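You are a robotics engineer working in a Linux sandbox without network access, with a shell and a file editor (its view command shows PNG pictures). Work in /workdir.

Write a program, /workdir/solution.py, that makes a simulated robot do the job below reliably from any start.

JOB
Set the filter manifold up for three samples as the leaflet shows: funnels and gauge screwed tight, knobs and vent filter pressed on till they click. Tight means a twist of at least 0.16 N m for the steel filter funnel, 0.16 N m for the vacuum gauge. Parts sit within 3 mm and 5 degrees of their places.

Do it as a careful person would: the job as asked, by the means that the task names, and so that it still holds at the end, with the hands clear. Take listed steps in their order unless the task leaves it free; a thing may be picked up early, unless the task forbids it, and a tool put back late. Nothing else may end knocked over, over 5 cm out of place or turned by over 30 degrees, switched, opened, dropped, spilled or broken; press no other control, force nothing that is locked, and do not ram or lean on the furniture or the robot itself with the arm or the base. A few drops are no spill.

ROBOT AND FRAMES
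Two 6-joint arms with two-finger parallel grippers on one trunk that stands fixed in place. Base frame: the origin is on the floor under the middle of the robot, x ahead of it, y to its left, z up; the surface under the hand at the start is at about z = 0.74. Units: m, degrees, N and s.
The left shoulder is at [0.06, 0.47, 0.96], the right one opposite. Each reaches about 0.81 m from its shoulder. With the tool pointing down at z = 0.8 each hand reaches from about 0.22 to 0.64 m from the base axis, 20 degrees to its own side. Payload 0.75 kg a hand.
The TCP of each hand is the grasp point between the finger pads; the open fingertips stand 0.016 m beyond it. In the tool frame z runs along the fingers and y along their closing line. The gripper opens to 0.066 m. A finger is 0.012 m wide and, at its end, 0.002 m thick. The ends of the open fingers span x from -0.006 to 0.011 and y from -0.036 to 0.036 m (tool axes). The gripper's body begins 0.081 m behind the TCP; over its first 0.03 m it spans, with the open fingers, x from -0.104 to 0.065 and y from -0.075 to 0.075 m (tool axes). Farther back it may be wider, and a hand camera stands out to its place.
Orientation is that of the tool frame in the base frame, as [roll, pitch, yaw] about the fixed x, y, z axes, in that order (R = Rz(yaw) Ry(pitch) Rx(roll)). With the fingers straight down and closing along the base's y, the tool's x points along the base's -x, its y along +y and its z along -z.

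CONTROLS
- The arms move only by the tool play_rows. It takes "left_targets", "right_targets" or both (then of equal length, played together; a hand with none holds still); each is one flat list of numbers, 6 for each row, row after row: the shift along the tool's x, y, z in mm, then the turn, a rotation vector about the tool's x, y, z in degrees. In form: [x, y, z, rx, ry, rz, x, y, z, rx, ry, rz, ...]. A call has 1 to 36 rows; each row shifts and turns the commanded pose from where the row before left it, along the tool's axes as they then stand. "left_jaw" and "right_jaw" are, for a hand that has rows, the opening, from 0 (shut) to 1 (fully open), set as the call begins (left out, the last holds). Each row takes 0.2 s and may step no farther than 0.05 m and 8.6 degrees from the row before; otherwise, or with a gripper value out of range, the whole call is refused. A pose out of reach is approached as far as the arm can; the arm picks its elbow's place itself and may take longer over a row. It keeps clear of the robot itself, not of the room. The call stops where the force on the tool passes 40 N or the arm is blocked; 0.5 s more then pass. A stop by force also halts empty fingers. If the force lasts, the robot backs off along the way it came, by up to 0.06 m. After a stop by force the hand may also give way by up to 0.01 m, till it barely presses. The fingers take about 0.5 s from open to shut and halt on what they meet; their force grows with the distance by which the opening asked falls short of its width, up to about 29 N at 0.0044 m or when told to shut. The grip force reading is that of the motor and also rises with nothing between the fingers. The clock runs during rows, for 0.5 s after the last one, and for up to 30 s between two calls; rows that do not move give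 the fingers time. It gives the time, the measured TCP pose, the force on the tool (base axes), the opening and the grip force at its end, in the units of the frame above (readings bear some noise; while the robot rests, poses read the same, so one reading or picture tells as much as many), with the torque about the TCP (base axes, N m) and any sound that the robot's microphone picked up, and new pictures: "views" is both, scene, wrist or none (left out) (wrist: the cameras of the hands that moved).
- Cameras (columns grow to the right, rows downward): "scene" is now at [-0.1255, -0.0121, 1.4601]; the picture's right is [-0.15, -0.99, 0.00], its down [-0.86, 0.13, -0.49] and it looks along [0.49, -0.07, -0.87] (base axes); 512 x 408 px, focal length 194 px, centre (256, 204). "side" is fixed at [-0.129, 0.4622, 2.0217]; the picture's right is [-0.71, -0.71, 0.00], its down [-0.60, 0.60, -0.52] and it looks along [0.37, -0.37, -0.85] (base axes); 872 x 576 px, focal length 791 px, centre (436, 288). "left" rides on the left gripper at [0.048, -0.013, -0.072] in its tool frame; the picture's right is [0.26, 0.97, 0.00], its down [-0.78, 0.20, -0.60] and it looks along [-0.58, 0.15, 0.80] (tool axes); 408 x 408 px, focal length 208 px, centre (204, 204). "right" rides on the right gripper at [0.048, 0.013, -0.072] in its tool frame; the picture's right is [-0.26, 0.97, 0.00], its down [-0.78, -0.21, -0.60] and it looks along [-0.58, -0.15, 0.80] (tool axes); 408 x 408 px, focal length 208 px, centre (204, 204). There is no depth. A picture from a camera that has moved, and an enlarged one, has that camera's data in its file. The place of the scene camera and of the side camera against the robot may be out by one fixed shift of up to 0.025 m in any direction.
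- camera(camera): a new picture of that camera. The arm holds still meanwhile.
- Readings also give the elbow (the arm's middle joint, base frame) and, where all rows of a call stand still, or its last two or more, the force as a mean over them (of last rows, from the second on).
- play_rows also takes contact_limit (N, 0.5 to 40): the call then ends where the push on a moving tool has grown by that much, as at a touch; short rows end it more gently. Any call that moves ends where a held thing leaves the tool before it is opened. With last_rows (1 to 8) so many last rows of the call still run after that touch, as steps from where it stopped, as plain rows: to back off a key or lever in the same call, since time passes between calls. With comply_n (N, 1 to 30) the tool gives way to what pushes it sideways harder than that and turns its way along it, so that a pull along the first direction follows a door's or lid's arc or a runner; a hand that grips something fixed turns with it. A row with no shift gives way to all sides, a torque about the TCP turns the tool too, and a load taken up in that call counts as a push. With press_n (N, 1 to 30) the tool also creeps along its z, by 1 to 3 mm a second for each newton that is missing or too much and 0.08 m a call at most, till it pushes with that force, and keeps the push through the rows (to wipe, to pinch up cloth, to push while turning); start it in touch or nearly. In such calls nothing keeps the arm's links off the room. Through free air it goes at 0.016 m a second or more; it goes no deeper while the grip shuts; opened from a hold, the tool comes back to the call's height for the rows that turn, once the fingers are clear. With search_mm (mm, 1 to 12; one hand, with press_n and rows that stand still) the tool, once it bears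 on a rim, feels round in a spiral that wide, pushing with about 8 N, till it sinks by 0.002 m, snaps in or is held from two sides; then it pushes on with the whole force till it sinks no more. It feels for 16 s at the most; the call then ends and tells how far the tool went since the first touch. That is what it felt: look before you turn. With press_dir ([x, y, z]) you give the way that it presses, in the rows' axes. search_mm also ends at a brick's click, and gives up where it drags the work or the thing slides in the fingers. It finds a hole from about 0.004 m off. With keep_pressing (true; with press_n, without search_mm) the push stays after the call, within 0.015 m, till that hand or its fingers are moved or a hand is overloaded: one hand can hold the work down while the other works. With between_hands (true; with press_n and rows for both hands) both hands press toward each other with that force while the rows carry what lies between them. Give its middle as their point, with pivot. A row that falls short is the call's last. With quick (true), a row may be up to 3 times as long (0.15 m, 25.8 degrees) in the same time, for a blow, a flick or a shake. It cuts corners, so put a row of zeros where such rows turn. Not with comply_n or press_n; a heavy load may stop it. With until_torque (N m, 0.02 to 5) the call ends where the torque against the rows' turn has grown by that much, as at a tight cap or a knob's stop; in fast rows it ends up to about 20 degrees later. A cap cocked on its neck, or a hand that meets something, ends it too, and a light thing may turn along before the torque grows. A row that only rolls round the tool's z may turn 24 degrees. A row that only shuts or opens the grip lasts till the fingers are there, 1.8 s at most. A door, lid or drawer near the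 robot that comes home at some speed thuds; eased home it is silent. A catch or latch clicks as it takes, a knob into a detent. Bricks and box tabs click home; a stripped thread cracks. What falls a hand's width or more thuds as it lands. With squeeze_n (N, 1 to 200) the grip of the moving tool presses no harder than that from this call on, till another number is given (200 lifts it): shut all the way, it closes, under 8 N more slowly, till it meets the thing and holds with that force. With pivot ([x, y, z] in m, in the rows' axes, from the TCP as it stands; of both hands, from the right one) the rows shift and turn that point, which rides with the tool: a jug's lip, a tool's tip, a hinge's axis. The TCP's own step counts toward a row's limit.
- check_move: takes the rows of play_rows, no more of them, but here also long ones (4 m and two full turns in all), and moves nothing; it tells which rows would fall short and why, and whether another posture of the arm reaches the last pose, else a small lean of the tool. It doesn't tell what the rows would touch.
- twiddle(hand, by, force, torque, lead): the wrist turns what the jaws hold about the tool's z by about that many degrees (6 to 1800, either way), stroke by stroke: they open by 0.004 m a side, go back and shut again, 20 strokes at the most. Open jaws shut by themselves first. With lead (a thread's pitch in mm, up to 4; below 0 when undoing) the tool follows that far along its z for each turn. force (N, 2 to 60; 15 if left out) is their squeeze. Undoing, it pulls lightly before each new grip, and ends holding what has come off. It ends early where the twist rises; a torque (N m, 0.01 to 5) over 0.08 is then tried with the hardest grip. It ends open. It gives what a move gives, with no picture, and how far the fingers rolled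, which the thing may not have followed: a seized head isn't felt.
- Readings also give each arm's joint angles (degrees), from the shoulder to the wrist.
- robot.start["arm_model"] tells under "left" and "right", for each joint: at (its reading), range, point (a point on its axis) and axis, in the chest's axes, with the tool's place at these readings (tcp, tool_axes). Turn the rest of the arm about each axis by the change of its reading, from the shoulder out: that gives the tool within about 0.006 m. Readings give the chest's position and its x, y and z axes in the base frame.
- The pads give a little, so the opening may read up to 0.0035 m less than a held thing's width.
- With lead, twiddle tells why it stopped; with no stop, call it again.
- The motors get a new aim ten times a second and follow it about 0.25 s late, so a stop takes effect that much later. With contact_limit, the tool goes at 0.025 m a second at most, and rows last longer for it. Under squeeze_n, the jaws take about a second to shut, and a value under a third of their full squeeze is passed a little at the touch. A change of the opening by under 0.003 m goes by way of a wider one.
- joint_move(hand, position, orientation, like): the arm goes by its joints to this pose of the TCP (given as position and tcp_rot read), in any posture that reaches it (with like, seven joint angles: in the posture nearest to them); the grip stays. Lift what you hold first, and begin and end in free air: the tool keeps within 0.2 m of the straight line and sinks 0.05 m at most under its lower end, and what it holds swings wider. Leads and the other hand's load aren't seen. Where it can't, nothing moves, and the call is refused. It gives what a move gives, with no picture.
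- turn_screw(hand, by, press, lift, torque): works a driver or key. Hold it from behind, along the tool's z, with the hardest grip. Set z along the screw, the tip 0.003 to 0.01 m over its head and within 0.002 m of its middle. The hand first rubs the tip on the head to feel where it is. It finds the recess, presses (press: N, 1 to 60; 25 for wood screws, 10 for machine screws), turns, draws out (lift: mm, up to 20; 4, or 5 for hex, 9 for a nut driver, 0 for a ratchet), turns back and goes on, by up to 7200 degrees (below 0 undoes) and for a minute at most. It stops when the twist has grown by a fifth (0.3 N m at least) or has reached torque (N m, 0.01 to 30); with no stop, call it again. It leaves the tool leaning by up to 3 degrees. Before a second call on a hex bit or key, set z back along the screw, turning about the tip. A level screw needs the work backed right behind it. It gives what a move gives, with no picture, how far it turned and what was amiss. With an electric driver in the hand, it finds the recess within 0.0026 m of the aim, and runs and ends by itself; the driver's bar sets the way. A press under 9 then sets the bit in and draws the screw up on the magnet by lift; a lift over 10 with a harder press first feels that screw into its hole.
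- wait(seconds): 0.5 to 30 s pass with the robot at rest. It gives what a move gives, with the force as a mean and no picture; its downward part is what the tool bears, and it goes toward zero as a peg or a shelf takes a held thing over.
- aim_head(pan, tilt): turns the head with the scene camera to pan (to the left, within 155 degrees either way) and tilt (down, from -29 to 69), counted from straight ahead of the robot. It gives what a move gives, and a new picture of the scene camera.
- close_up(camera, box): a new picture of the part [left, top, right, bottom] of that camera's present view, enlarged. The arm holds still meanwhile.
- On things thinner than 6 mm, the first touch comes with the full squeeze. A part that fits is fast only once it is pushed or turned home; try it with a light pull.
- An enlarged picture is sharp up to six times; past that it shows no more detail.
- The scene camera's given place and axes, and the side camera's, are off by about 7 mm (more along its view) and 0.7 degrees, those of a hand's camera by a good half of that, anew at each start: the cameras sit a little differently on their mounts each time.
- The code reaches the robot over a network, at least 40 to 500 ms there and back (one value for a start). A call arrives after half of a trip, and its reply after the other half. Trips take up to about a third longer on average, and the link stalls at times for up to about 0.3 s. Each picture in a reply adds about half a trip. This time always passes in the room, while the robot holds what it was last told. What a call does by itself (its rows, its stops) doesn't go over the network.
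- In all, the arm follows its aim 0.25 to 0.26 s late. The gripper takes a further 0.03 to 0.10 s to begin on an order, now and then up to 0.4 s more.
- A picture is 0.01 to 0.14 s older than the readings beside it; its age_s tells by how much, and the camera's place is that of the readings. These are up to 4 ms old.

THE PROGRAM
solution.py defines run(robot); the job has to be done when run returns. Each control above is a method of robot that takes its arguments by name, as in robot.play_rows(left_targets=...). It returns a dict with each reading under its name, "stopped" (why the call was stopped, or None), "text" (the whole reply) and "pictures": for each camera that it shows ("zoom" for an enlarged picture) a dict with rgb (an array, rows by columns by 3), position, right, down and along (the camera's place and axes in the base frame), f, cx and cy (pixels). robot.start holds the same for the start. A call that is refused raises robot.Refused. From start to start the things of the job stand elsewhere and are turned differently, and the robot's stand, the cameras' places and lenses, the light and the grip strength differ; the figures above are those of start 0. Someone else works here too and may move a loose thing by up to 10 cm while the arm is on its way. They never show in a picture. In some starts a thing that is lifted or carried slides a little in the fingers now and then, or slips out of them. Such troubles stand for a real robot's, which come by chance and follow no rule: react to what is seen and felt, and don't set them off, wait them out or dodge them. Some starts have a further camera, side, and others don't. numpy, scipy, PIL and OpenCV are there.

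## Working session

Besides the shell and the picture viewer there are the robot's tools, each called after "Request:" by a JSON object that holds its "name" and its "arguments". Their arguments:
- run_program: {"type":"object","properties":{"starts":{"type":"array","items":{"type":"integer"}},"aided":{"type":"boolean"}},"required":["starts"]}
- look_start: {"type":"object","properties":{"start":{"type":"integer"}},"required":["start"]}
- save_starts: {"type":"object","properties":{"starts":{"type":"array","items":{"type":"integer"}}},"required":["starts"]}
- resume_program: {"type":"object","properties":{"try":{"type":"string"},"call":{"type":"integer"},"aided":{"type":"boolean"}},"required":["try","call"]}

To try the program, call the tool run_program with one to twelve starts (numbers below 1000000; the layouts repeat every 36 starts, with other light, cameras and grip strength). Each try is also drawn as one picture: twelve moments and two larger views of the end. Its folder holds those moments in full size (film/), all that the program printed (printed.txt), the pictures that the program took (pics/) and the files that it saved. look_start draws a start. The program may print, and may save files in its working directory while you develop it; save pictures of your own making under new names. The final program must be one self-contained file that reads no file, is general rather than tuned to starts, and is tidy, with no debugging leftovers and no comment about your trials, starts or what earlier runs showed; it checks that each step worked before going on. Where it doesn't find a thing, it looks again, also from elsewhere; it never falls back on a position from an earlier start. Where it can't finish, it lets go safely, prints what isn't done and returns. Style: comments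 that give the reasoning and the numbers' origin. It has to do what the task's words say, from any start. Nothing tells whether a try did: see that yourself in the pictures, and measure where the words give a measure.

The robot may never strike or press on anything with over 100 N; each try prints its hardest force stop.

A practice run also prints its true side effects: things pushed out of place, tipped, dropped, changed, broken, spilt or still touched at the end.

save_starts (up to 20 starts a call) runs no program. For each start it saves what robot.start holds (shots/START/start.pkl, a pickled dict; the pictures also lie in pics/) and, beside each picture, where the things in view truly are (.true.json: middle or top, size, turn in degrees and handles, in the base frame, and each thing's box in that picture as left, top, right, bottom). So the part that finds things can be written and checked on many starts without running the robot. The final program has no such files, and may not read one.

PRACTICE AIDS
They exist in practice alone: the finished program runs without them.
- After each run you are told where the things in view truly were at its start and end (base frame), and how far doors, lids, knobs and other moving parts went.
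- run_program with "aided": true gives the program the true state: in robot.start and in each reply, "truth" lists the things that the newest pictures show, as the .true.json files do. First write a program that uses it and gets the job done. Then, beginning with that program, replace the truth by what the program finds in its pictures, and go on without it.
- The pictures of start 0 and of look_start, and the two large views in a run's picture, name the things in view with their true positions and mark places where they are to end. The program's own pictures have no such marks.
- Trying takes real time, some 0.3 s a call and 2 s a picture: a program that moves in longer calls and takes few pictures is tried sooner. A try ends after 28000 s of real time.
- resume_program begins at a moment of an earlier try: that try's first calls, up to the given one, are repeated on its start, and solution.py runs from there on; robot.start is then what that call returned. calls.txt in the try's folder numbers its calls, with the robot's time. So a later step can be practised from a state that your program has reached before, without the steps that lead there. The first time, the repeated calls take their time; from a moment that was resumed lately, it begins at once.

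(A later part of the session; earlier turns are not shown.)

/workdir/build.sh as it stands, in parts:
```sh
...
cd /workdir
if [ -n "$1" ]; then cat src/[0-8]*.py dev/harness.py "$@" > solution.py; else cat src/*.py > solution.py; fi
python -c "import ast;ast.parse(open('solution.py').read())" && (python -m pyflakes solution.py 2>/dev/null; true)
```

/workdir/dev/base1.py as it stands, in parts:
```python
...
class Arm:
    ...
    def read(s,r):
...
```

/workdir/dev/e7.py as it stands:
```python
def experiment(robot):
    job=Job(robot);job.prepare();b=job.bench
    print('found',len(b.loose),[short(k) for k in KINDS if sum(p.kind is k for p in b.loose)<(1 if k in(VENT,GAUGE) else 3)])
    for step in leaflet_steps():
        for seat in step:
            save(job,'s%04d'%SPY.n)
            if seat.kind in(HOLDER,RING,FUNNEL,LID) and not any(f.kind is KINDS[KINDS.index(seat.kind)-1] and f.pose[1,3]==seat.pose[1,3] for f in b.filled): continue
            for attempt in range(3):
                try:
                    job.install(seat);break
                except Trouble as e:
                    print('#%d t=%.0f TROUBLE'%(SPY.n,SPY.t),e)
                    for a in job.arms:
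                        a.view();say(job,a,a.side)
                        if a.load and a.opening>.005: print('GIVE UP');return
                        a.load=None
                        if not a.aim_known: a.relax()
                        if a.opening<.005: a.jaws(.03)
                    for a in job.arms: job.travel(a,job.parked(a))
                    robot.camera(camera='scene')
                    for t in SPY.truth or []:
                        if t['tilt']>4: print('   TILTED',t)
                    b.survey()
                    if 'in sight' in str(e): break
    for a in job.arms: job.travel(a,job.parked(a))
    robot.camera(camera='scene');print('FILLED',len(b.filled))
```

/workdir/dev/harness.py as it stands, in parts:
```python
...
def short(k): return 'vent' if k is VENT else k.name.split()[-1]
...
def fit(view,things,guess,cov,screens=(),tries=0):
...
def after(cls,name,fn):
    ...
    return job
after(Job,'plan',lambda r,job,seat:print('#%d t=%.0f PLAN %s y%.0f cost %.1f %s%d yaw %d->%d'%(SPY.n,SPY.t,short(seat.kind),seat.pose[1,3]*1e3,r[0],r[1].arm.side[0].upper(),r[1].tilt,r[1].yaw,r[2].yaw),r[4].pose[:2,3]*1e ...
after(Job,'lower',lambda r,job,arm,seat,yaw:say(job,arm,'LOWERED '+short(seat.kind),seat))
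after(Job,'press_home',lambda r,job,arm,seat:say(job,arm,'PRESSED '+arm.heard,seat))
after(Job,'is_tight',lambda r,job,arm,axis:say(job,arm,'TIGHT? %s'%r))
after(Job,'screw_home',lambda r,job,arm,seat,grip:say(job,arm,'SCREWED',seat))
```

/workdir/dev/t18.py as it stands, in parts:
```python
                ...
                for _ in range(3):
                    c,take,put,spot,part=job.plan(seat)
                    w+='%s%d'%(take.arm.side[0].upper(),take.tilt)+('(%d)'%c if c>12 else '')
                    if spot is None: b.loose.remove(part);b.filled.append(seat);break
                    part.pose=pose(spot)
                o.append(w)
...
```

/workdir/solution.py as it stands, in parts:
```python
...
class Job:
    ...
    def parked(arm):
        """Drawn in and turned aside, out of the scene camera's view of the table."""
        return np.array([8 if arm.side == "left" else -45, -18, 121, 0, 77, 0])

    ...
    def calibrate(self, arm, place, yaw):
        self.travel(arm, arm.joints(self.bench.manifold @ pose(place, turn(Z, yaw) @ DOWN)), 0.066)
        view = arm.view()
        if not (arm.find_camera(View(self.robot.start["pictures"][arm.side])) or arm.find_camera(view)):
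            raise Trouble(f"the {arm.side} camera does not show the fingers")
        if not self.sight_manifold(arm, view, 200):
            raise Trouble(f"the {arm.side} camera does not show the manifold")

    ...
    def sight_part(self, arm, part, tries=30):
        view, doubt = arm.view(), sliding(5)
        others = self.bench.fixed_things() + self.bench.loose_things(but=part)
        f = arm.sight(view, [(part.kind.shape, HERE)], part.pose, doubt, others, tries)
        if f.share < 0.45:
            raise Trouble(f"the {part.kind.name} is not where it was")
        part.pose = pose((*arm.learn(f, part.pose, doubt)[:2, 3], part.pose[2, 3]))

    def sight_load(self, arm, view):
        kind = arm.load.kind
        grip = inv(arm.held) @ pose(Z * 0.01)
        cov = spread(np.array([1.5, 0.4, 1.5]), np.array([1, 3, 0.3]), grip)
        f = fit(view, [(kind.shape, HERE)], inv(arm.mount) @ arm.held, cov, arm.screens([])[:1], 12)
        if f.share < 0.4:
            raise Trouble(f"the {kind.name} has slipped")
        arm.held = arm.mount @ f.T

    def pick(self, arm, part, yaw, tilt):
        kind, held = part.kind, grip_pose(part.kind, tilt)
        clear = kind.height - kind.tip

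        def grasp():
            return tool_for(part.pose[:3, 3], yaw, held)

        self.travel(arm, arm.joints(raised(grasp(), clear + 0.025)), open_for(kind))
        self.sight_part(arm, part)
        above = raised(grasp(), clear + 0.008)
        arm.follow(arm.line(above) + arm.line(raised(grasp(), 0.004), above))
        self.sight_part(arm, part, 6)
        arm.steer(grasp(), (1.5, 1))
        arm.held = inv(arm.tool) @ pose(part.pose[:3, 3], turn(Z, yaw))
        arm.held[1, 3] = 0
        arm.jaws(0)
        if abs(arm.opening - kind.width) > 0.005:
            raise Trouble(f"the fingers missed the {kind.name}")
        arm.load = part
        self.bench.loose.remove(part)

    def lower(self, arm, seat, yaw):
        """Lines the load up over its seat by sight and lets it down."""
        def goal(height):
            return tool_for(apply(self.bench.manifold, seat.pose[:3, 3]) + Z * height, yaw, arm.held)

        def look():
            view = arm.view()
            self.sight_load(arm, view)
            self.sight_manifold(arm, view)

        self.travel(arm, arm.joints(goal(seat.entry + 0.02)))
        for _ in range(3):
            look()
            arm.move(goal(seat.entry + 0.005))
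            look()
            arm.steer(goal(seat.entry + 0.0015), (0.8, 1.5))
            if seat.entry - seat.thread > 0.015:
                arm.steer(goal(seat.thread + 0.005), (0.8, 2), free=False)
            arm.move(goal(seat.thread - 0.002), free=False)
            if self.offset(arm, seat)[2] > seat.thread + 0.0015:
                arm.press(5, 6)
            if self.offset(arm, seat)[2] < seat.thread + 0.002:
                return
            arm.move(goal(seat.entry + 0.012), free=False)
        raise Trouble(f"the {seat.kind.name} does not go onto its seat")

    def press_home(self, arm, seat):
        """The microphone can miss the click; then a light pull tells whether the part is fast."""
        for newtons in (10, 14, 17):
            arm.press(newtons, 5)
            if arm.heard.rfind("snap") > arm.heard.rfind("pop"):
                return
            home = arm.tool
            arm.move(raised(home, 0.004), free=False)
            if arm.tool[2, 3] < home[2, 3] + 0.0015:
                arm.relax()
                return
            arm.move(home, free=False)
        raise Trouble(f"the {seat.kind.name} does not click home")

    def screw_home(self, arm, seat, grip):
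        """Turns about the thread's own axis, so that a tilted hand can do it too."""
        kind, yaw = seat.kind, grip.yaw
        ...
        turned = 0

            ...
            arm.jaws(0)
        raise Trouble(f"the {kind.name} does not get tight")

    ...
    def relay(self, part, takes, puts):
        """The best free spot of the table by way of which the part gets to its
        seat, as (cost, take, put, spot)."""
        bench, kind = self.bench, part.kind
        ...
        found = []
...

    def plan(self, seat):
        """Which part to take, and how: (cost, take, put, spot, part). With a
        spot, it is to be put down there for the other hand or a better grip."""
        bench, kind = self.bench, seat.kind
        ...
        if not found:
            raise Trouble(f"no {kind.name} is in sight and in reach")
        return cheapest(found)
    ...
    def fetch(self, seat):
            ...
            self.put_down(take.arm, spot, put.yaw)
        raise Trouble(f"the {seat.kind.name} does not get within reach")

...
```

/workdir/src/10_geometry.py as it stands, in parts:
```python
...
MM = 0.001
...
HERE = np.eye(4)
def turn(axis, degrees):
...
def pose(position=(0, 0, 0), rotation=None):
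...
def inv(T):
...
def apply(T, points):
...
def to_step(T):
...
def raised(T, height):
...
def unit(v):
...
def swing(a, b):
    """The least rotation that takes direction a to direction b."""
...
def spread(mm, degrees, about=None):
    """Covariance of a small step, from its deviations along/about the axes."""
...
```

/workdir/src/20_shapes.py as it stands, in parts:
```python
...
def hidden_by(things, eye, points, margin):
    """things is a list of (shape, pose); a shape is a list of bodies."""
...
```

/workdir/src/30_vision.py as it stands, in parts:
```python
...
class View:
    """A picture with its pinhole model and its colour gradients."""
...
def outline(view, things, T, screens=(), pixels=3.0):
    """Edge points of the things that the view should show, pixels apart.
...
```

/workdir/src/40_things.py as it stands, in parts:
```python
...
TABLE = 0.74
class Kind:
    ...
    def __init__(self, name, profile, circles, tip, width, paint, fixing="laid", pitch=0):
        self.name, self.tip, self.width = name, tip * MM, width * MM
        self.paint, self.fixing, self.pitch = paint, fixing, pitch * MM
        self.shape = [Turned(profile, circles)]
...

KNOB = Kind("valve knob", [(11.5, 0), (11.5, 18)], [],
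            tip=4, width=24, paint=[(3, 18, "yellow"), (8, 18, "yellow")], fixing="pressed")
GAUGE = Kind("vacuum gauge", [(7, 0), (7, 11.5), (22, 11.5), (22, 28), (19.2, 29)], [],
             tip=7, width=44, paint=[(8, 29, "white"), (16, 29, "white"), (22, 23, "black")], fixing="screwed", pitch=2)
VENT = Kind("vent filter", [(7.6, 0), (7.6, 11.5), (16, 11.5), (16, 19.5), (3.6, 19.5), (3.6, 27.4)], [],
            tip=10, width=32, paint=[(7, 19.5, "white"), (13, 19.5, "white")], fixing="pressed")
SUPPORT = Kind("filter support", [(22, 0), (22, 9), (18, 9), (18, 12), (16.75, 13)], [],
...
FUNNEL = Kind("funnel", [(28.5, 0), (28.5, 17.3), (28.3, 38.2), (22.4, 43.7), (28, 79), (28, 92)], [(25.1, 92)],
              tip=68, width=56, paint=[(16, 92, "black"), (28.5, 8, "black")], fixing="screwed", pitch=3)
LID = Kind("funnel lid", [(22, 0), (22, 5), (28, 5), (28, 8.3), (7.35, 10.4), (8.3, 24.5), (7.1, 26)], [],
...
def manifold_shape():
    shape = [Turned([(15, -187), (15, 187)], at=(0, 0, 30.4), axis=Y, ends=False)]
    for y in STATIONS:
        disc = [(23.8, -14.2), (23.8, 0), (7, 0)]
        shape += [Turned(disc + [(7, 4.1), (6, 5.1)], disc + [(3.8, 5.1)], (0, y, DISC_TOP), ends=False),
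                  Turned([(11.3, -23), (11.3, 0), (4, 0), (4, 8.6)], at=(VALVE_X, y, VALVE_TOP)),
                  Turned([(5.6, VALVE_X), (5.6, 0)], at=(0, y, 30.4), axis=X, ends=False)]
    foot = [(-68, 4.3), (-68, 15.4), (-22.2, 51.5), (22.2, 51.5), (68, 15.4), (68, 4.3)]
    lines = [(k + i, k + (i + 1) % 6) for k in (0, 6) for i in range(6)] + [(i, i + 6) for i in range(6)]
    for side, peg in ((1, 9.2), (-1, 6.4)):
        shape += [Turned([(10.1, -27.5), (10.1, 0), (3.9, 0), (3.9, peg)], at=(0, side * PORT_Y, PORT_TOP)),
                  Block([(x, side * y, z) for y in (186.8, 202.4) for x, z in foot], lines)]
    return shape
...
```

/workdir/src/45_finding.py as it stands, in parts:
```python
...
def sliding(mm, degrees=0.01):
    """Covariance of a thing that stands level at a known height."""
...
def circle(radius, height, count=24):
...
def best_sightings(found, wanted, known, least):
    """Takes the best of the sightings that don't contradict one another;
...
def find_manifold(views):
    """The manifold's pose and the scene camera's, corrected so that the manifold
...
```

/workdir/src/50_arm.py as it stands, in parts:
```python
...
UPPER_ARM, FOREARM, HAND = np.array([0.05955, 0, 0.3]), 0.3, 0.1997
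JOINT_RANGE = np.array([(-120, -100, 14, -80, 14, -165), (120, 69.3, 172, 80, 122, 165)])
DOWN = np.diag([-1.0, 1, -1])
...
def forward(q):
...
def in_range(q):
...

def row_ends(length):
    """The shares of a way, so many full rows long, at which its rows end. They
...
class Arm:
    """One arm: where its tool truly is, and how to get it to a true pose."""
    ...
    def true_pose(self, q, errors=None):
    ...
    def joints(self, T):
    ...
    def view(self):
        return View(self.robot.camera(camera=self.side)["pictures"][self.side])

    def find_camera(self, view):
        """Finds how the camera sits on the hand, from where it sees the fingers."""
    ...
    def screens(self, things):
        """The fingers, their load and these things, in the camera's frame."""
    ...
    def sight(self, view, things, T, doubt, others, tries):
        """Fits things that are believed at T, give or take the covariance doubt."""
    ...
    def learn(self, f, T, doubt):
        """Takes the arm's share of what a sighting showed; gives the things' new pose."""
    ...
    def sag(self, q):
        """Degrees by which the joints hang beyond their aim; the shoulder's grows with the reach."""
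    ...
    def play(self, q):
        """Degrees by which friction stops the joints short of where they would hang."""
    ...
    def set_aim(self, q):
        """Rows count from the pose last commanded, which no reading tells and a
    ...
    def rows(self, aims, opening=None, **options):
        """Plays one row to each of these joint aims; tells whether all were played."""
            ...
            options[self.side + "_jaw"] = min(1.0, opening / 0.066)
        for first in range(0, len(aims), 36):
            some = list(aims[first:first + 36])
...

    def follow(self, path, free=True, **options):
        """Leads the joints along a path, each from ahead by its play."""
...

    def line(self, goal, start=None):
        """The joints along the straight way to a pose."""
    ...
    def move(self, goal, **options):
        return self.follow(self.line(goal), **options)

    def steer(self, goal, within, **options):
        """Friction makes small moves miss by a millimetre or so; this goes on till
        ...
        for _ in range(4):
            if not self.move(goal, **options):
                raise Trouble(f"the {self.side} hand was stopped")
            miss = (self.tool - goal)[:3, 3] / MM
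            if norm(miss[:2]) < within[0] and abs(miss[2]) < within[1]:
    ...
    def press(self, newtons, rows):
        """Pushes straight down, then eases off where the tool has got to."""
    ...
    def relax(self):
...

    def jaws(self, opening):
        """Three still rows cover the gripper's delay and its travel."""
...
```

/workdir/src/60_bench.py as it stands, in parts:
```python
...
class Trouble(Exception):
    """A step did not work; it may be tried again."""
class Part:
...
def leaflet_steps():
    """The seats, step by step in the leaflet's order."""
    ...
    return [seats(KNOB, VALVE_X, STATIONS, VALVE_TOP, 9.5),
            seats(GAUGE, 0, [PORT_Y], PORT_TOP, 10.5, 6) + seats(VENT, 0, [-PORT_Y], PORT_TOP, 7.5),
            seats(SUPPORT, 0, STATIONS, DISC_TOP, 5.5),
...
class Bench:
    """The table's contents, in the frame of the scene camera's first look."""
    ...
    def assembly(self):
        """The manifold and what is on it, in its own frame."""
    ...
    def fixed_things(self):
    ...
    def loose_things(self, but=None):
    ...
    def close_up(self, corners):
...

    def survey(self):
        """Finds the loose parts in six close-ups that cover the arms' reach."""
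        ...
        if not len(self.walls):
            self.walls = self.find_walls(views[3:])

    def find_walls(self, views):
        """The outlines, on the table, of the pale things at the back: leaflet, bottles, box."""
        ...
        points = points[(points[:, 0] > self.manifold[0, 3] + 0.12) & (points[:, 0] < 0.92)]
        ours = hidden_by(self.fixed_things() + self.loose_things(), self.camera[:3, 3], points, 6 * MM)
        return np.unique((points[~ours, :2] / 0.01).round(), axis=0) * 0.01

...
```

View /workdir/v/a.png

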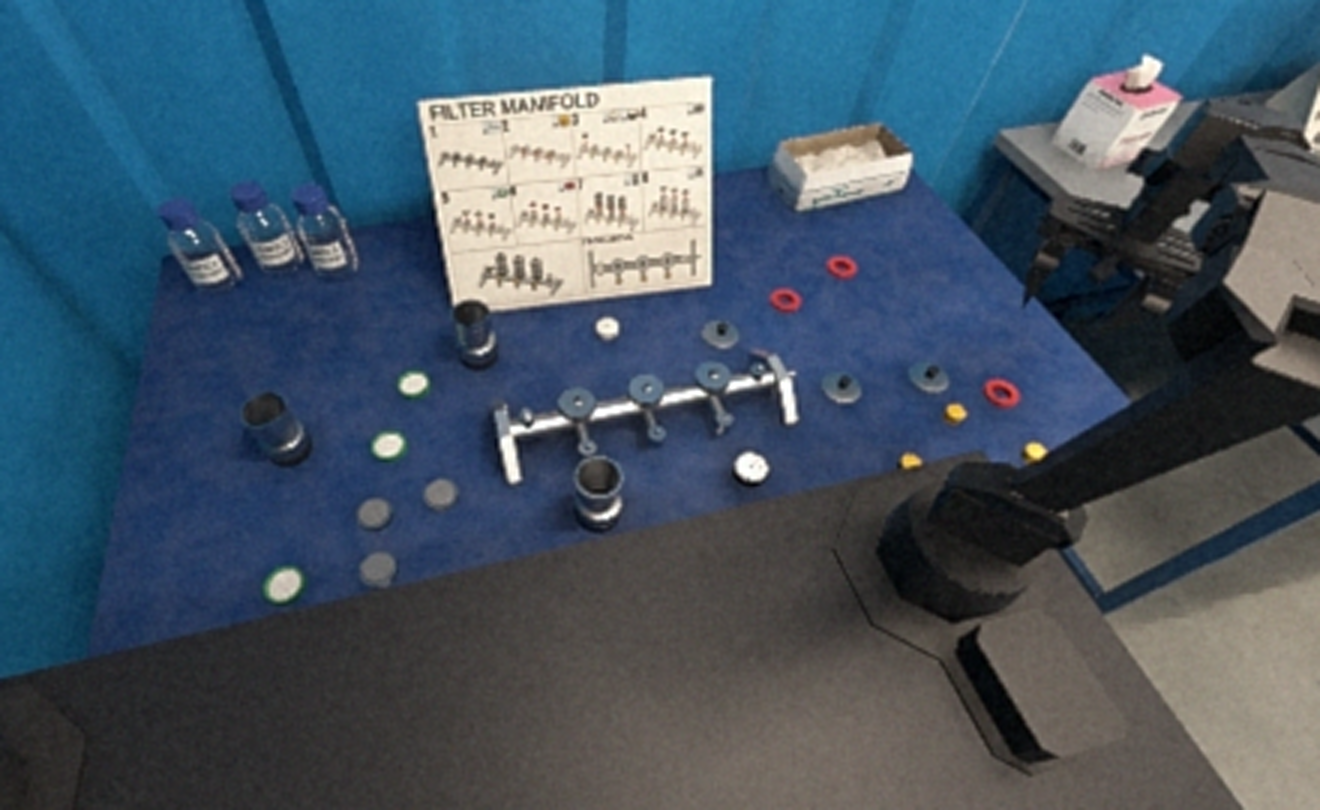

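```bash
cd /workdir/dev; for s in 1 2 10 11 6; do grep -E 'PLAN|File.*in (pick|lower|travel|put_down|let_go|experiment)|Refused' ../runs/014_start$s/printed.txt | tail -5 | sed 's/.*, in //' | tr '\n' ' ' | cut -c1-250; echo; done; python - <<'E'
from lib import *
np.set_printoptions(precision=1)
for s in (2,1):
    LOG,DATA=pickle.load(open(f'../runs/014_start{s}/log.pkl','rb'))
    r=[l[2] for l in LOG if 't' in l[2]][-1];print(r['left_joint angles'],r['right_joint angles'],[(l[0],[k for k in l[1]]) for l in LOG[-2:]])
    k=[k for k in LOG[-1][1] if 'targets' in k]
    if k: print(np.reshape(LOG[-1][1][k[0]],(-1,6))[-3:])
E
```

```text
pick travel travel     raise Refused(got["refused"]) Refused: row 7 steps farther than a row can; nothing moved 

experiment pick travel     raise Refused(got["refused"]) Refused: row 25 steps farther than a row can; nothing moved 

experiment pick travel     raise Refused(got["refused"]) Refused: row 24 steps farther than a row can; nothing moved 

experiment pick travel     raise Refused(got["refused"]) Refused: row 22 steps farther than a row can; nothing moved 

experiment pick travel     raise Refused(got["refused"]) Refused: row 24 steps farther than a row can; nothing moved 

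[-8.5, -18.3, 0.0, 120.9, -0.4, 77.4, -0.1] [-44.8, -18.0, 0.0, 120.9, 0.1, 77.0, 0.3] [('camera', ['camera']), ('play_rows', ['right_targets'])]
[[ 0.8 -1.5  0.2  0.  -0.   0.3]
 [ 0.4 -0.7  0.1  0.  -0.   0.2]
 [ 0.2 -0.3  0.   0.  -0.   0.1]]
[66.4, 53.0, 0.0, 43.7, 2.7, 83.4, -6.7] [-44.9, -17.9, 0.0, 120.9, -0.2, 77.2, 0.3] [('play_rows', ['left_jaw', 'left_targets']), ('play_rows', ['left_targets'])]
[[ 0.  -0.1 -1.8  0.   0.   0. ]
 [ 0.  -0.  -0.8  0.   0.   0. ]
 [ 0.  -0.  -0.4  0.   0.   0. ]]
```

```bash
cd /workdir && python - <<'E'
def sub(f,*pairs):
    s=open(f).read()
    for a,b in pairs:
        assert a in s,(f,a)
        s=s.replace(a,b)
    open(f,'w').write(s)
import inspect
open('dev/sub.py','w').write('''def sub(f,*pairs):
    f='/workdir/'+f;s=open(f).read()
    for a,b in pairs:
        if isinstance(a,tuple):
            i=s.index(a[0]);j=s.index(a[1],i) if a[1] else len(s);s=s[:i]+b+s[j:];continue
        assert a in s,(f,a)
        s=s.replace(a,b)
    open(f,'w').write(s)
''')
exec(open('dev/sub.py').read())
sub('src/40_things.py',
 ('[(11.5, 0), (11.5, 18)]','[(11.3, 0), (11.7, 17.5)]'),('tip=4, width=24','tip=3, width=24'),
 ('''[(7, 0), (7, 11.5), (22, 11.5), (22, 28), (19.2, 29)], [],
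             tip=7, width=44, paint=[(8, 29, "white"), (16, 29, "white"), (22, 23, "black")], fixing="screwed", pitch=2)''',
  '''[(7, 0), (7, 14.3), (21.8, 14.3), (21.8, 29.6), (19.2, 31.2)], [],
             tip=7, width=44, paint=[(8, 31.2, "white"), (16, 31.2, "white"), (21.8, 25, "black")], fixing="screwed", turns=3)'''),
 ('''(7.6, 11.5), (16, 11.5), (16, 19.5), (3.6, 19.5), (3.6, 27.4)], [],
            tip=10, width=32, paint=[(7, 19.5, "white"), (13, 19.5, "white")]''','''(7.6, 12), (16, 12), (16, 20), (3.6, 20), (3.6, 28)], [],
            tip=7, width=32, paint=[(7, 20, "white"), (13, 20, "white")]'''),
 ('pitch=3)','turns=2)'),('pitch=0','turns=0'),('self.pitch = paint, fixing, pitch * MM','self.turns = paint, fixing, turns'),
 ('162.7','163'),('(0, 0, 30.4)','(0, 0, 30)'),('(0, y, 30.4)','(0, y, 31.5)'),('(23.8, -14.2), (23.8, 0)','(23.7, -15.5), (23.7, 0)'),
 ('(11.3, -23), (11.3, 0)','(11, -24), (11, 0)'),('4.3)','4)'),('22.2','22'),('(186.8, 202.4)','(187, 202.4)'),
 ('for side, peg in ((1, 9.2), (-1, 6.4)):','for side, radius, height in ((1, 3.1, 9), (-1, 4, 7)):'),
 ('[(10.1, -27.5), (10.1, 0), (3.9, 0), (3.9, peg)]','[(10, -27.5), (10, 0), (radius, 0), (radius, height)]'))
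sub('src/60_bench.py',('PORT_TOP, 10.5, 6)','PORT_TOP, 10, 4)'),('PORT_TOP, 7.5)','PORT_TOP, 8)'),
 (('    def survey','    def find_walls'),'''    def close_ups(self):
        """Six close-ups that cover the arms' reach."""
        return [self.close_up(list(product((x, x + 0.3), (y, y + 0.46), (TABLE, TABLE + 0.06))))
                for x in (0.15, 0.45) for y in (0.02, -0.44, -0.9)]

    def locate(self):
        """Finds the manifold, with the head turned anew for each further look."""
        for pan, tilt in ((-15, 55), (-25, 48), (-5, 62)):
            self.overview = View(self.robot.aim_head(pan=pan, tilt=tilt)["pictures"]["scene"])
            views = self.close_ups()
            if found := find_manifold(views):
                self.manifold, self.camera = found
                self.walls = self.find_walls(views[3:])
                return views
        raise Trouble("the manifold is not in sight")

    def wanted(self):
        return Counter(s.kind for step in leaflet_steps() for s in step) - Counter(s.kind for s in self.filled)

    def sightings(self, views, camera):
        return [s for view in views for s in sightings(view, camera, self.wanted(), self.fixed_things())]

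    def take_stock(self, found):
        """Makes the best sightings the loose parts; tells which are not seen for sure."""
        best = best_sightings(found, self.wanted(), self.fixed_things(), 0.3)
        self.loose = [Part(s.kind, s.pose) for s in best]
        return self.wanted() - Counter(s.kind for s in best if s.score > 0.38)

'''),
 ('''        ours = hidden_by(self.fixed_things() + self.loose_things(), self.camera[:3, 3], points, 6 * MM)
''','''        ours = hidden_by(self.fixed_things() + self.loose_things(), self.camera[:3, 3], points, 6 * MM)
'''),
 ('''                self.walls = self.find_walls(views[3:])
                return views
''','''                found = self.sightings(views, self.camera)
                self.take_stock(found)
                self.walls = self.find_walls(views[3:])
                return found
'''))
sub('src/50_arm.py',('(-120, -100, 14,','(-120, -100, 27,'),
 ('''def row_ends''','''def row_length(a, b):
    """The step between two postures, as a share of what a row may hold (50 mm, 0.15 rad)."""
    step = to_step(inv(forward(a)) @ forward(b))
    return max(norm(step[:3]) / 0.05, norm(step[3:]) / 0.15)


def row_ends'''),
 ('''        for first in range(0, len(aims), 36):''','''        aims = [q for a, b in zip([self.aim, *aims], aims) for q in np.linspace(a, b, 2 + int(row_length(a, b) / 0.97))[1:]]
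        for first in range(0, len(aims), 36):'''),
 (('    def follow','    def line'),'''    def leads(self, stops):
        """The aims that lead the joints to these stops, each from ahead by its
        play, after one that takes the play up; and the ways that they last pull."""
        if not self.aim_known:
            self.relax()
        pull, aims = np.zeros(6), []
        for before, q in zip([self.q, *stops], stops):
            pull = np.clip(pull + (q - before) / 0.03, -1, 1)
            if not aims:
                aims.append(before - self.sag(before) + pull * self.play(before))
            aims.append(q - self.sag(q) + pull * self.play(q))
        return aims, pull

    def follow(self, path, free=True, **options):
        """Follows a path of joints. In free air, its miss corrects sag and play."""
        path = np.vstack([self.q, path])
        way = np.cumsum([0] + [row_length(a, b) / 0.75 for a, b in zip(path, path[1:])])
        aims, pull = self.leads(np.transpose([np.interp(row_ends(way[-1]) * way[-1], way, joint) for joint in path.T]))
        if not self.rows(aims, **options):
            raise Trouble(f"the {self.side} hand was stopped: {self.reply['stopped']}")
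        if free:
            miss = np.clip(self.q - path[-1], -1, 1)
            self.more_sag = np.clip(self.more_sag + 0.45 * miss * abs(pull), -2, 2)
            self.more_play = np.clip(self.more_play - 0.12 * miss * pull, -0.12, 0.4)

'''),
 ('        return self.follow(self.line(goal), **options)','        self.follow(self.line(goal), **options)'),
 ('''            if not self.move(goal, **options):
                raise Trouble(f"the {self.side} hand was stopped")
''','''            self.move(goal, **options)
'''),
 (('    def jaws',None),'''    def jaws(self, opening, squeeze=200):
        """Still rows cover the gripper's delay and its travel, which is slower under a limit."""
        if not self.aim_known:
            self.relax()
        self.rows([self.aim] * (3 if squeeze == 200 else 5), opening, squeeze_n=squeeze)

    def grips(self, kind):
        """The pads give, so that the opening reads some 1.5 mm under the width."""
        return abs(self.opening + 1.5 * MM - kind.width) < 4 * MM
'''))
E
cat > src/65_plan.py <<'E'


# --------------------------------------------------------------------------
# Choosing grips and ways that touch nothing
# --------------------------------------------------------------------------

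# The plate that the arms stand on ends so far ahead of a shoulder, beyond it and below it.
PLATE = (0.12, 0.13, 0.127)


def hand_points(opening):
    """Points on the hand's outside, in the tool frame, as side views of it show it."""
    points = []
    for z in np.linspace(16, -54, 8):
        back = (16 - z) / 70
        for x in np.linspace(-1 - 26 * back, 9 + 22 * back, 2 + int(3 * back)):
            points += [(x, side * (opening / MM / 2 + y), z) for side in (1, -1) for y in (6 * back, 2 + 27 * back)]
    rail, camera = ((-27, 27), (-76, 76), (-95, -58)), ((40, 68), (-25, 25), (-90, -62))
    bracket, wrist = ((-105, -45), (-30, 30), (-125, -81)), ((-38, 38), (-38, 38), (-225, -125))
    for box in (rail, camera, bracket, wrist):
        grid = np.array(list(product(*[np.linspace(a, b, 2 + (b - a) // 25) for a, b in box])))
        points += [p for p in grid if any(value in ends for value, ends in zip(p, box))]
    return np.array(points) * MM


def bulk(kind, held):
    """Points on a held part, in the tool frame."""
    return apply(held, np.vstack([circle(kind.radius, z, 10) for z in (0, kind.height / 2, kind.height)]))


def plate_gap(arm, cloud):
    return ((cloud - arm.shoulder - arm.errors[:3]) * (1, arm.sign, 1) - np.array(PLATE) * (1, 1, -1)).max(1).min()


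def clearance(arm, q, points, posts):
    """The least gap between the things around and the forearm or these points of the tool."""
    tool = arm.true_pose(q)
    elbow = arm.shoulder + arm.errors[:3] + turn(Z, q[0]) @ turn(Y, q[1]) @ UPPER_ARM
    forearm = np.linspace(apply(tool, -Z * HAND), elbow, 12) - Z * 0.035
    cloud = np.vstack([apply(tool, points), forearm])
    # Only the fingers may come near the table.
    gaps = [cloud[:len(points)][points[:, 2] < -0.05, 2].min() - TABLE, plate_gap(arm, cloud), 0.05]
    low, high = cloud.min(0) - 0.08, cloud.max(0) + 0.08
    posts = posts[np.all((posts[:, :2] > low[:2]) & (posts[:, :2] < high[:2]), axis=1) & (posts[:, 3] > low[2] + 0.03)]
    if len(posts):
        gaps.append(np.maximum(cdist(cloud[:, :2], posts[:, :2]) - posts[:, 2], cloud[:, 2:] - posts[:, 3]).min())
    return min(gaps)


def grip_pose(kind, tilt):
    """A part in the tool frame, gripped with the tool tilted about its closing line."""
    # Flat parts lie in the middle of the fingertips, screwed ones on the wrist's axis.
    point = np.array([0.5, 0, 2] if kind.fixing == "screwed" else [4, 0, 13]) * MM
    R = turn(Y, -tilt) @ DOWN
    tips = (np.array([(-1, 0, 16), (9, 0, 16)]) * MM - point) @ R.T
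    return inv(pose(Z * (kind.tip - tips[:, 2].min()) - R @ point, R))


def open_for(kind):
    return min(0.066, kind.width + 0.016)


def tool_for(place, yaw, held):
    """The tool's pose when the part that it holds is at a place, turned by yaw about its axis."""
    return place @ pose(rotation=turn(Z, yaw)) @ inv(held)


# A tilted tool reaches farther. Below zero, the camera is on its upper side.
TILTS = (0, 12, 22, 30, 37, 48, 60, -22, -33)
Grip = namedtuple("Grip", "cost arm tilt yaw")


def cheapest(options):
    return min(options, key=lambda option: option[0], default=None)


def grips(arms, kind, place, posts, rise, tilts=TILTS):
    """All ways in which a hand can come down from so high on a part at this place."""
    points = hand_points(open_for(kind))
    posts = posts[norm(posts[:, :2] - place[:2, 3], axis=1) > 5 * MM]
    found = []
    for arm, tilt in product(arms, tilts):
        held = grip_pose(kind, tilt)
        for yaw in range(-180, 180, 15):
            tool = tool_for(place, yaw, held)
            q = arm.joints(tool)
            if in_range(q) and in_range(high := arm.joints(raised(tool, rise))):
                gap = min(clearance(arm, q, points, posts), plate_gap(arm, apply(raised(tool, rise), points)) + 5 * MM)
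                if gap > 3 * MM:
                    # A nearly straight elbow leaves no reach for corrections.
                    stretch = max(0, 40 - min(q[2], high[2])) / 7
                    cost = 0.04 / min(gap, 0.025) + stretch + (q[5] / 150) ** 4 + (tilt / 22) ** 2
                    found.append(Grip(cost, arm, tilt, yaw))
    return found


def transfers(takes, puts):
    """(cost, take, put) for each arm and tilt that can do both."""
    found = []
    for way in {g[1:3] for g in takes} & {g[1:3] for g in puts}:
        take, put = [cheapest(g for g in some if g[1:3] == way) for some in (takes, puts)]
        found.append((take.cost + put.cost, take, put))
    return found


def stroke(found, grip):
    """The lowest and the highest yaw to which the hand can turn from this grip."""
    yaws = {g.yaw % 360 for g in found if g[1:3] == grip[1:3]}
    return [next((yaw for yaw in range(grip.yaw, grip.yaw + 23 * step, step) if (yaw + step) % 360 not in yaws), grip.yaw)
            for step in (-15, 15)]


def lifted(arm, q, height):
    """The joints on the way up to a height: straight, but drawn in as far as the
    reach demands and leaning away from the edge of the plate."""
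    tool, path = arm.true_pose(q), []
    inward = unit((arm.shoulder - tool[:3, 3]) * (1, 1, 0))
    count = 1 + int(max(0, height - tool[2, 3]) / 0.01)
    for z in np.linspace(tool[2, 3], max(height, tool[2, 3]), count + 1)[1:]:
        if z > TABLE + 0.05 and plate_gap(arm, tool[None, :3, 3]) < 0.045:
            tool[0, 3] += z - tool[2, 3]
        tool[2, 3] = z
        while arm.joints(tool)[2] < min(q[2], 32) - 0.5:
            tool[:3, 3] += inward * 0.5 * MM
        # Of the roll's two readings beyond a half turn, the one that goes on from here.
        path.append(np.clip(q + (arm.joints(tool) - q + 180) % 360 - 180, *JOINT_RANGE))
    return path


def route(arm, goal, opening, posts):
    """Up, across and down to the goal joints, no higher than it takes to clear all by 25 mm."""
    points = hand_points(max(opening, arm.opening))
    if arm.load:
        points = np.vstack([points, bulk(arm.load.kind, arm.held)])
    # A wall beside either end can't be got away from by rising.
    walls = posts[posts[:, 3] > TABLE + 0.25]
    wanted = min(0.025, *[max(clearance(arm, q, points, walls) - 2 * MM, 8 * MM) for q in (arm.q, goal)])
    best = (-np.inf, None)
    for height in max(arm.tool[2, 3] + 0.025, arm.true_pose(goal)[2, 3]) + np.arange(0, 0.2, 0.015):
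        up, down = lifted(arm, arm.q, height), lifted(arm, goal, height)
        across = down[-1] - up[-1]
        shares = np.linspace(0, 1, 5 + int(abs(across)[:3].max() / 2.5 + abs(across[5]) / 12))[:, None]
        # With the arm drawn in on the way, it passes in front of what is too tall to cross.
        for drawn_in in (0, 15, 30):
            bow = np.sin(np.pi * shares) * drawn_in * (0, -1, 1.5, 0, -0.5, 0)
            middle = np.clip(up[-1] + shares * across + bow, *JOINT_RANGE)
            gap = min(clearance(arm, q, points, posts) for q in middle)
            if gap > best[0] + MM or gap >= wanted:
                best = (gap, [*up, *middle[1:-1], *down[::-1], goal])
            if gap >= wanted:
                return best[1]
    return best[1]
E
cat > src/70_job.py <<'E'


# --------------------------------------------------------------------------
# Handling the parts
# --------------------------------------------------------------------------

class Job:
    def __init__(self, robot):
        self.robot = robot
        self.bench = Bench(robot)
        self.left, self.right = self.arms = Arm(robot, "left"), Arm(robot, "right")

    def prepare(self):
        for arm in self.arms:
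            arm.set_aim(self.parked(arm))
        found = self.bench.locate()
        self.calibrate(self.left, (-0.1, 0.27, 0.2), -75)
        self.calibrate(self.right, (-0.08, -0.08, 0.18), 45)
        self.sweep(found)

    @staticmethod
    def parked(arm):
        """Drawn in and turned aside, out of the scene camera's view of the table."""
        return np.array([8 if arm.side == "left" else -45, -18, 121, 0, 77, 0])

    def park(self, arm):
        if norm(arm.q - self.parked(arm)) > 5:
            self.travel(arm, self.parked(arm))

    def travel(self, arm, goal, opening=None):
        other = self.left if arm is self.right else self.right
        if other.q[0] * other.sign < -12 and goal[0] * arm.sign < -12:
            self.park(other)
        arm.follow(route(arm, goal, opening or 0, self.bench.posts()), opening=opening)

    def calibrate(self, arm, place, yaw):
        self.travel(arm, arm.joints(self.bench.manifold @ pose(place, turn(Z, yaw) @ DOWN)), 0.066)
        view = arm.view()
        if not (arm.find_camera(View(self.robot.start["pictures"][arm.side])) or arm.find_camera(view)):
            raise Trouble(f"the {arm.side} camera does not show the fingers")
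        self.sight_manifold(arm, view, 200)

    def survey(self):
        for arm in self.arms:
            self.park(arm)
        self.sweep(self.bench.sightings(self.bench.close_ups(), self.bench.camera))

    def sweep(self, found):
        """Looks with the hands for what the scene camera doesn't show, first under the plate's edge."""
        for x, y in ((0.26, -0.68), (0.26, -0.38), (0.26, -0.1), (0.26, 0.2), (0.46, 0.15), (0.46, -0.25), (0.46, -0.65)):
            if not self.bench.take_stock(found):
                return
            arm = self.left if y > 0 else self.right
            self.travel(arm, arm.joints(pose((x, y, TABLE + 0.21) + arm.errors[:3], DOWN)), 0.066)
            found = found + self.bench.sightings([arm.view()], arm.camera)
        self.bench.take_stock(found)

    def sight_manifold(self, arm, view, tries=30, shaken=False):
        bench = self.bench
        for doubt in (sliding(3, 1) if shaken else sliding(0.3, 0.05), sliding(12, 4)):
            f = arm.sight(view, bench.assembly(), bench.manifold, doubt, bench.loose_things(), tries)
            if f.share > 0.42:
                T = arm.learn(f, bench.manifold, doubt)
                bench.manifold = pose((*T[:2, 3], TABLE), swing(T[:3, 2], Z) @ T[:3, :3])
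                return
            tries = 200
        raise Trouble(f"the {arm.side} camera does not show the manifold")

    def sight_part(self, arm, part, tries=30):
        view, doubt = arm.view(), sliding(5)
        others = self.bench.fixed_things() + self.bench.loose_things(but=part)
        f = arm.sight(view, [(part.kind.shape, HERE)], part.pose, doubt, others, tries)
        if f.share < 0.45:
            raise Trouble(f"the {part.kind.name} is not where it was")
        part.pose[:2, 3] = arm.learn(f, part.pose, doubt)[:2, 3]

    def sight_load(self, arm, view):
        """Finds how the load sits in the fingers; if it has slid, by a wider search."""
        kind = arm.load.kind
        pads = pose(apply(inv(arm.held), Z * 0.01))

        def look(held, mm, degrees, tries):
            cov = spread(np.array(mm), np.array(degrees), pads)
            return fit(view, [(kind.shape, HERE)], inv(arm.mount) @ held, cov, arm.screens([])[:1], tries)

        f = look(arm.held, (1.5, 0.4, 1.5), (1, 3, 0.3), 12)
        if f.share < 0.55 or f.surprise > 2:
            f = max(f, look(arm.held @ pose(-6 * MM * Z), (3, 0.4, 7), (1, 6, 0.3), 90), key=lambda f: f.share)
        if f.share < 0.4 or arm.opening < kind.width / 2:
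            raise Trouble(f"the {kind.name} has slipped")
        arm.held = arm.mount @ f.T

    def pick(self, part, grip):
        arm, kind = grip.arm, part.kind
        clear = kind.height - kind.tip

        def grasp(height):
            return raised(tool_for(part.pose, grip.yaw, grip_pose(kind, grip.tilt)), height)

        self.travel(arm, arm.joints(grasp(clear + 0.02)), open_for(kind))
        self.sight_part(arm, part)
        arm.follow(arm.line(grasp(clear + 0.008)) + arm.line(grasp(0.004), grasp(clear + 0.008)))
        self.sight_part(arm, part, 6)
        arm.steer(grasp(0), (1.5, 1))
        arm.held = inv(arm.tool) @ tool_for(part.pose, grip.yaw, HERE)
        arm.held[1, 3] = 0
        arm.jaws(0)
        if not arm.grips(kind):
            raise Trouble(f"the fingers missed the {kind.name}")
        arm.load, arm.tilt = part, grip.tilt
        self.bench.loose.remove(part)

    def best_view(self, arm, seat, puts):
        """Of the grips at a seat, the one from which the camera sees the manifold best.
        The tube's flanks don't count, as they say nothing about places along it."""
        bench, view = self.bench, View(self.robot.start["pictures"][arm.side])
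        found = []
        for grip in puts:
            if grip[1:3] == (arm, arm.tilt):
                T = inv(tool_for(raised(seat.pose, seat.entry), grip.yaw, arm.held) @ arm.mount)
                points, ways = outline(view, bench.assembly(), T, arm.screens([]), 8)
                worth = np.sum((0.15 / apply(T, points[abs(ways[:, 1]) < 0.999])[:, 2]) ** 2)
                found.append(grip._replace(cost=grip.cost + 25 / np.sqrt(worth + 1)))
        return cheapest(found)

    def lower(self, arm, seat, yaw):
        """Lines the load up over its seat by sight and lets it down."""
        def goal(height):
            return tool_for(raised(self.bench.manifold @ seat.pose, height), yaw, arm.held)

        def look():
            view = arm.view()
            self.sight_load(arm, view)
            self.sight_manifold(arm, view)

        self.travel(arm, arm.joints(goal(seat.entry + 0.022)))
        for _ in range(3):
            look()
            arm.move(goal(seat.entry + 0.005))
            look()
            arm.steer(goal(seat.entry + 0.0015), (0.9, 2))
            if seat.entry - seat.thread > 0.015:
                arm.steer(goal(seat.thread + 0.005), (1, 2.5), free=False)
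            if seat.kind.fixing == "laid":
                arm.steer(goal(0), (0.8, 1.2), free=False)
            else:
                arm.move(goal(seat.thread - 0.002), free=False)
            if self.offset(arm, seat)[2] > seat.thread + 0.0015:
                arm.press(5, 6)
            if self.offset(arm, seat)[2] < seat.thread + 0.002:
                return
            arm.move(goal(seat.entry + 0.012), free=False)
        raise Trouble(f"the {seat.kind.name} does not go onto its seat")

    def press_home(self, arm, seat):
        """The microphone can miss the click; then a light pull tells whether the part is fast."""
        for newtons in (9, 13, 16):
            arm.press(newtons, 5)
            if arm.heard.rfind("snap") > arm.heard.rfind("pop"):
                return
            home = arm.tool
            arm.move(raised(home, 0.004), free=False)
            if arm.tool[2, 3] < home[2, 3] + 0.0015:
                arm.relax()
                return
            arm.move(home, free=False)
        raise Trouble(f"the {seat.kind.name} does not click home")

    def screw_home(self, arm, seat, grip):
        """Turns about the thread's own axis, so that a tilted hand can do it too."""
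        kind, axis = seat.kind, self.bench.manifold @ seat.pose
        last, first = stroke(grips([arm], kind, axis, self.bench.posts(), seat.thread + 0.005, [grip.tilt]), grip)
        yaw, to_go = grip.yaw, 360 * kind.turns

        def at(angle, to_go, lower=0):
            height = seat.thread * max(to_go, 0) / (360 * kind.turns) - lower
            return tool_for(raised(axis, height), angle, arm.held)

        def turn_by(degrees, **options):
            steps = np.linspace(0, degrees, 2 + int(degrees / 7))[1:]
            aims, _ = arm.leads([arm.joints(at(yaw - step, to_go - step, 2 * MM)) for step in steps])
            arm.rows(aims[1:], **options)
            return -np.degrees(to_step(inv(at(yaw, 0) @ arm.held) @ arm.tool @ arm.held)[5])

        arm.jaws(0, 18)
        for _ in range(120):
            if yaw - last < 10:
                arm.jaws(open_for(kind))
                arm.held = grip_pose(kind, grip.tilt)
                arm.follow([arm.joints(at(angle, to_go)) for angle in np.linspace(yaw, first, 60)])
                yaw = first
                arm.jaws(0, 18)
            if to_go < -900 or not arm.grips(kind):
                break
            turned = turn_by(min(yaw - last, np.clip(to_go - 25, 27, 160)), until_torque=0.25)
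            yaw, to_go = yaw - turned, to_go - turned
            if arm.reply["stopped"] or arm.twist > 0.2:
                turned = turn_by(6)
                yaw, to_go = yaw - turned, to_go - turned
                print("  check", round(to_go), round(arm.twist, 2), bool(arm.reply["stopped"]))
                if arm.twist > 0.32:
                    return
        raise Trouble(f"the {kind.name} does not get tight")

    def inspect(self, arm, seat):
        bench, view = self.bench, arm.view()
        part = Part(seat.kind, bench.manifold @ seat.pose)
        bench.loose.append(part)
        self.sight_manifold(arm, view, shaken=seat.kind.fixing == "screwed")
        bench.loose.remove(part)
        place = bench.manifold @ seat.pose
        f = fit(view, [(seat.kind.shape, HERE)], inv(arm.camera) @ place, spread(1.5, 2), arm.screens([]), 6)
        return inv(place) @ arm.camera @ f.T

    def install(self, seat):
        grip = self.fetch(seat)
        arm = grip.arm
        arm.heard = ""
        self.lower(arm, seat, grip.yaw)
        if seat.kind.fixing == "pressed":
            self.press_home(arm, seat)
        if seat.kind.fixing == "screwed":
            self.screw_home(arm, seat, grip)
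            arm.relax()
        self.let_go(arm)
        self.inspect(arm, seat)
        self.bench.filled.append(seat)

    def offset(self, arm, seat):
        return (inv(self.bench.manifold @ seat.pose) @ arm.tool @ arm.held)[:3, 3]

    def takes(self, part):
        return grips(self.arms, part.kind, part.pose, self.bench.posts(but=part), 0.04)

    def puts(self, seat):
        bench, kind = self.bench, seat.kind
        puts = grips(self.arms, kind, bench.manifold @ seat.pose, bench.posts(), seat.entry + 0.02)
        puts = [g._replace(cost=g.cost + (g.tilt / 20) ** 2) for g in puts]
        if kind.fixing == "screwed":
            puts = [g._replace(cost=g.cost + (g.tilt / 15) ** 2 + 60 / (g.yaw - last + 15) + 300 / (first - last + 1))
                    for g in puts for last, first in [stroke(puts, g)]]
        return puts

    def relay(self, part, takes, puts):
        """The best free spot of the table by way of which the part gets to its
        seat, as (cost, take, put, spot)."""
        bench, kind = self.bench, part.kind
        posts = bench.posts(but=part)
        spots = apply(bench.manifold, list(product(np.arange(-0.2, 0.16, 0.01), np.arange(-0.45, 0.45, 0.01), [0])))
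        spots = spots[spots[:, 0] > self.right.shoulder[0] + self.right.errors[0] + PLATE[0] + 0.065]
        room = (cdist(spots[:, :2], posts[:, :2]) - posts[:, 2]).min(1) - kind.radius
        reach = [norm(spots[:, :2] - arm.shoulder[:2], axis=1) for arm in (cheapest(takes).arm, cheapest(puts).arm)]
        worth = np.minimum(room, 0.05) - np.maximum(reach[1] - 0.54, 0) - 0.1 * abs(reach[0] - 0.5)
        worth -= np.maximum(reach[0] - 0.56 - HAND * np.sin(np.radians(abs(cheapest(takes).tilt))), 0) / 2
        worth[room < 0.015] = -np.inf
        found = []
        while len(found) < 3 and np.isfinite(worth.max()):
            spot = spots[worth.argmax()]
            worth[norm(spots - spot, axis=1) < 0.06] = -np.inf
            there = grips(self.arms, kind, pose(spot), posts, 0.04)
            first, second = cheapest(transfers(takes, there)), cheapest(transfers(there, puts))
            if first and second:
                found.append((first[0] + second[0], *first[1:], pose(spot)))
        return cheapest(found)

    def plan(self, kind, puts):
        """Which part to take, and how: (cost, take, put, spot, part). With a
        spot, it is to be put down there for the other hand or a better grip."""
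        found = []
        for part in self.bench.loose:
            if part.kind is kind and puts and (takes := self.takes(part)):
                found += [(*way, None, part) for way in transfers(takes, puts)]
                if not found or cheapest(found)[0] > cheapest(takes).cost + cheapest(puts).cost + 3.2:
                    if way := self.relay(part, takes, puts):
                        found.append((*way, part))
        if not found:
            raise Trouble(f"no {kind.name} is in sight and in reach")
        return cheapest(found)

    def put_down(self, arm, spot, yaw):
        part = arm.load
        self.travel(arm, arm.joints(tool_for(raised(spot, 0.022), yaw, arm.held)))
        self.sight_load(arm, arm.view())
        arm.move(tool_for(raised(spot, -0.002), yaw, arm.held), free=False)
        self.let_go(arm)
        part.pose = spot
        self.bench.loose.append(part)

    def let_go(self, arm):
        kind = arm.load.kind
        arm.jaws(open_for(kind))
        arm.load = None
        arm.follow(lifted(arm, arm.q, arm.tool[2, 3] + kind.height - kind.tip + 0.015), free=False)

    def fetch(self, seat):
        puts = self.puts(seat)
        for _ in range(3):
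            _, take, put, spot, part = self.plan(seat.kind, puts)
            self.pick(part, take)
            if spot is None:
                return self.best_view(take.arm, seat, self.puts(seat))
            self.put_down(take.arm, spot, put.yaw)
        raise Trouble(f"the {seat.kind.name} does not get within reach")
E
python - <<'E'
exec(open('/workdir/dev/sub.py').read())
sub('dev/harness.py',("lambda r,job,seat:print('#%d t=%.0f PLAN %s y%.0f cost","lambda r,job,kind,puts:print('#%d t=%.0f PLAN %s cost"),("short(seat.kind),seat.pose[1,3]*1e3,r[0]","short(kind),r[0]"),("r[3][:2]*1e3","r[3][:2,3]*1e3"),
 (("after(Job,'is_tight'","after(Job,'screw_home'"),"after(Job,'best_view',lambda r,*a:print('   PLAN view yaw %d cost %.1f'%(r.yaw,r.cost)))\nafter(Bench,'take_stock',lambda r,*a:r and print('#%d missing'%SPY.n,[short(k) for k in r.elements()]))\n"))
sub('dev/t18.py',("job.plan(seat)","job.plan(seat.kind,job.puts(seat))"),("part.pose=pose(spot)","part.pose=spot"))
sub('dev/e7.py',("b.survey()","job.survey()"),("""                    for a in job.arms: job.travel(a,job.parked(a))
                    robot""","""                    for a in job.arms: job.park(a)
                    robot"""))
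E
cd dev && (python t18.py 0 1 2 3 4 5 6 > /tmp/a.txt 2>&1 & python t18.py 8 9 10 11 12 13 > /tmp/b.txt 2>&1; wait; cat /tmp/a.txt /tmp/b.txt | sed 's/ R0//g; s/ L0R0//g')
```

```text
1 20s | knob R12 | gaug | supp R12 L22R12 | hold L12R12 L-22R12 R-33(16) | ring | funn | lid
4 20s | knob R-22 FAIL | gaug R30R0 | supp L12R0 | hold L12R0 | ring R12 R12 | funn L12R0 L22R0 | lid
5 20s | knob | gaug | supp | hold R30(19) | ring | funn L12R0 L48(17)R0 | lid R30
6 25s | knob R12 | gaug | supp L12R0 | hold L12R0 L12R0 | ring | funn R22R0 | lid
0 23s | knob | gaug | supp R12 | hold L22R0 | ring | funn R12 L22R0 | lid
2 13s | knob | gaug | supp R12 | hold L30R0 | ring | funn R30R0 | lid
3 13s | knob | gaug | supp L12R0 | hold R12 | ring | funn R12 L22R0 | lid R12
8 27s | knob | gaug R-22 | supp L0R12 L0R12 | hold L0R12 L22R12 | ring | funn L30R0 R30(12)R0 | lid R-33
9 15s | knob | gaug | supp R22 L12R12 L12R12 | hold L12R12 L37(14)R0 | ring R22 | funn R12 | lid
10 17s | knob | gaug | supp L12R12 L12R12 | hold R12 L48(21)R0 | ring | funn R30R0 | lid
11 18s | knob | gaug R22 | supp R12 L12R0 | hold L22R0 L12R0 R37(22)R0 | ring | funn R12 L30R0 | lid
12 17s | knob | gaug L12(13) | supp R12 | hold L0R12 L12R0 R30 | ring R12 | funn L0(12)R12 L12R0 L12R0 | lid R12
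13 24s | knob R-22 R-22 | gaug | supp R12 L12R0 L12R0 | hold R12 L12R12 L12R12 | ring R22 | funn L12R0 L30(12)R0 | lid
```

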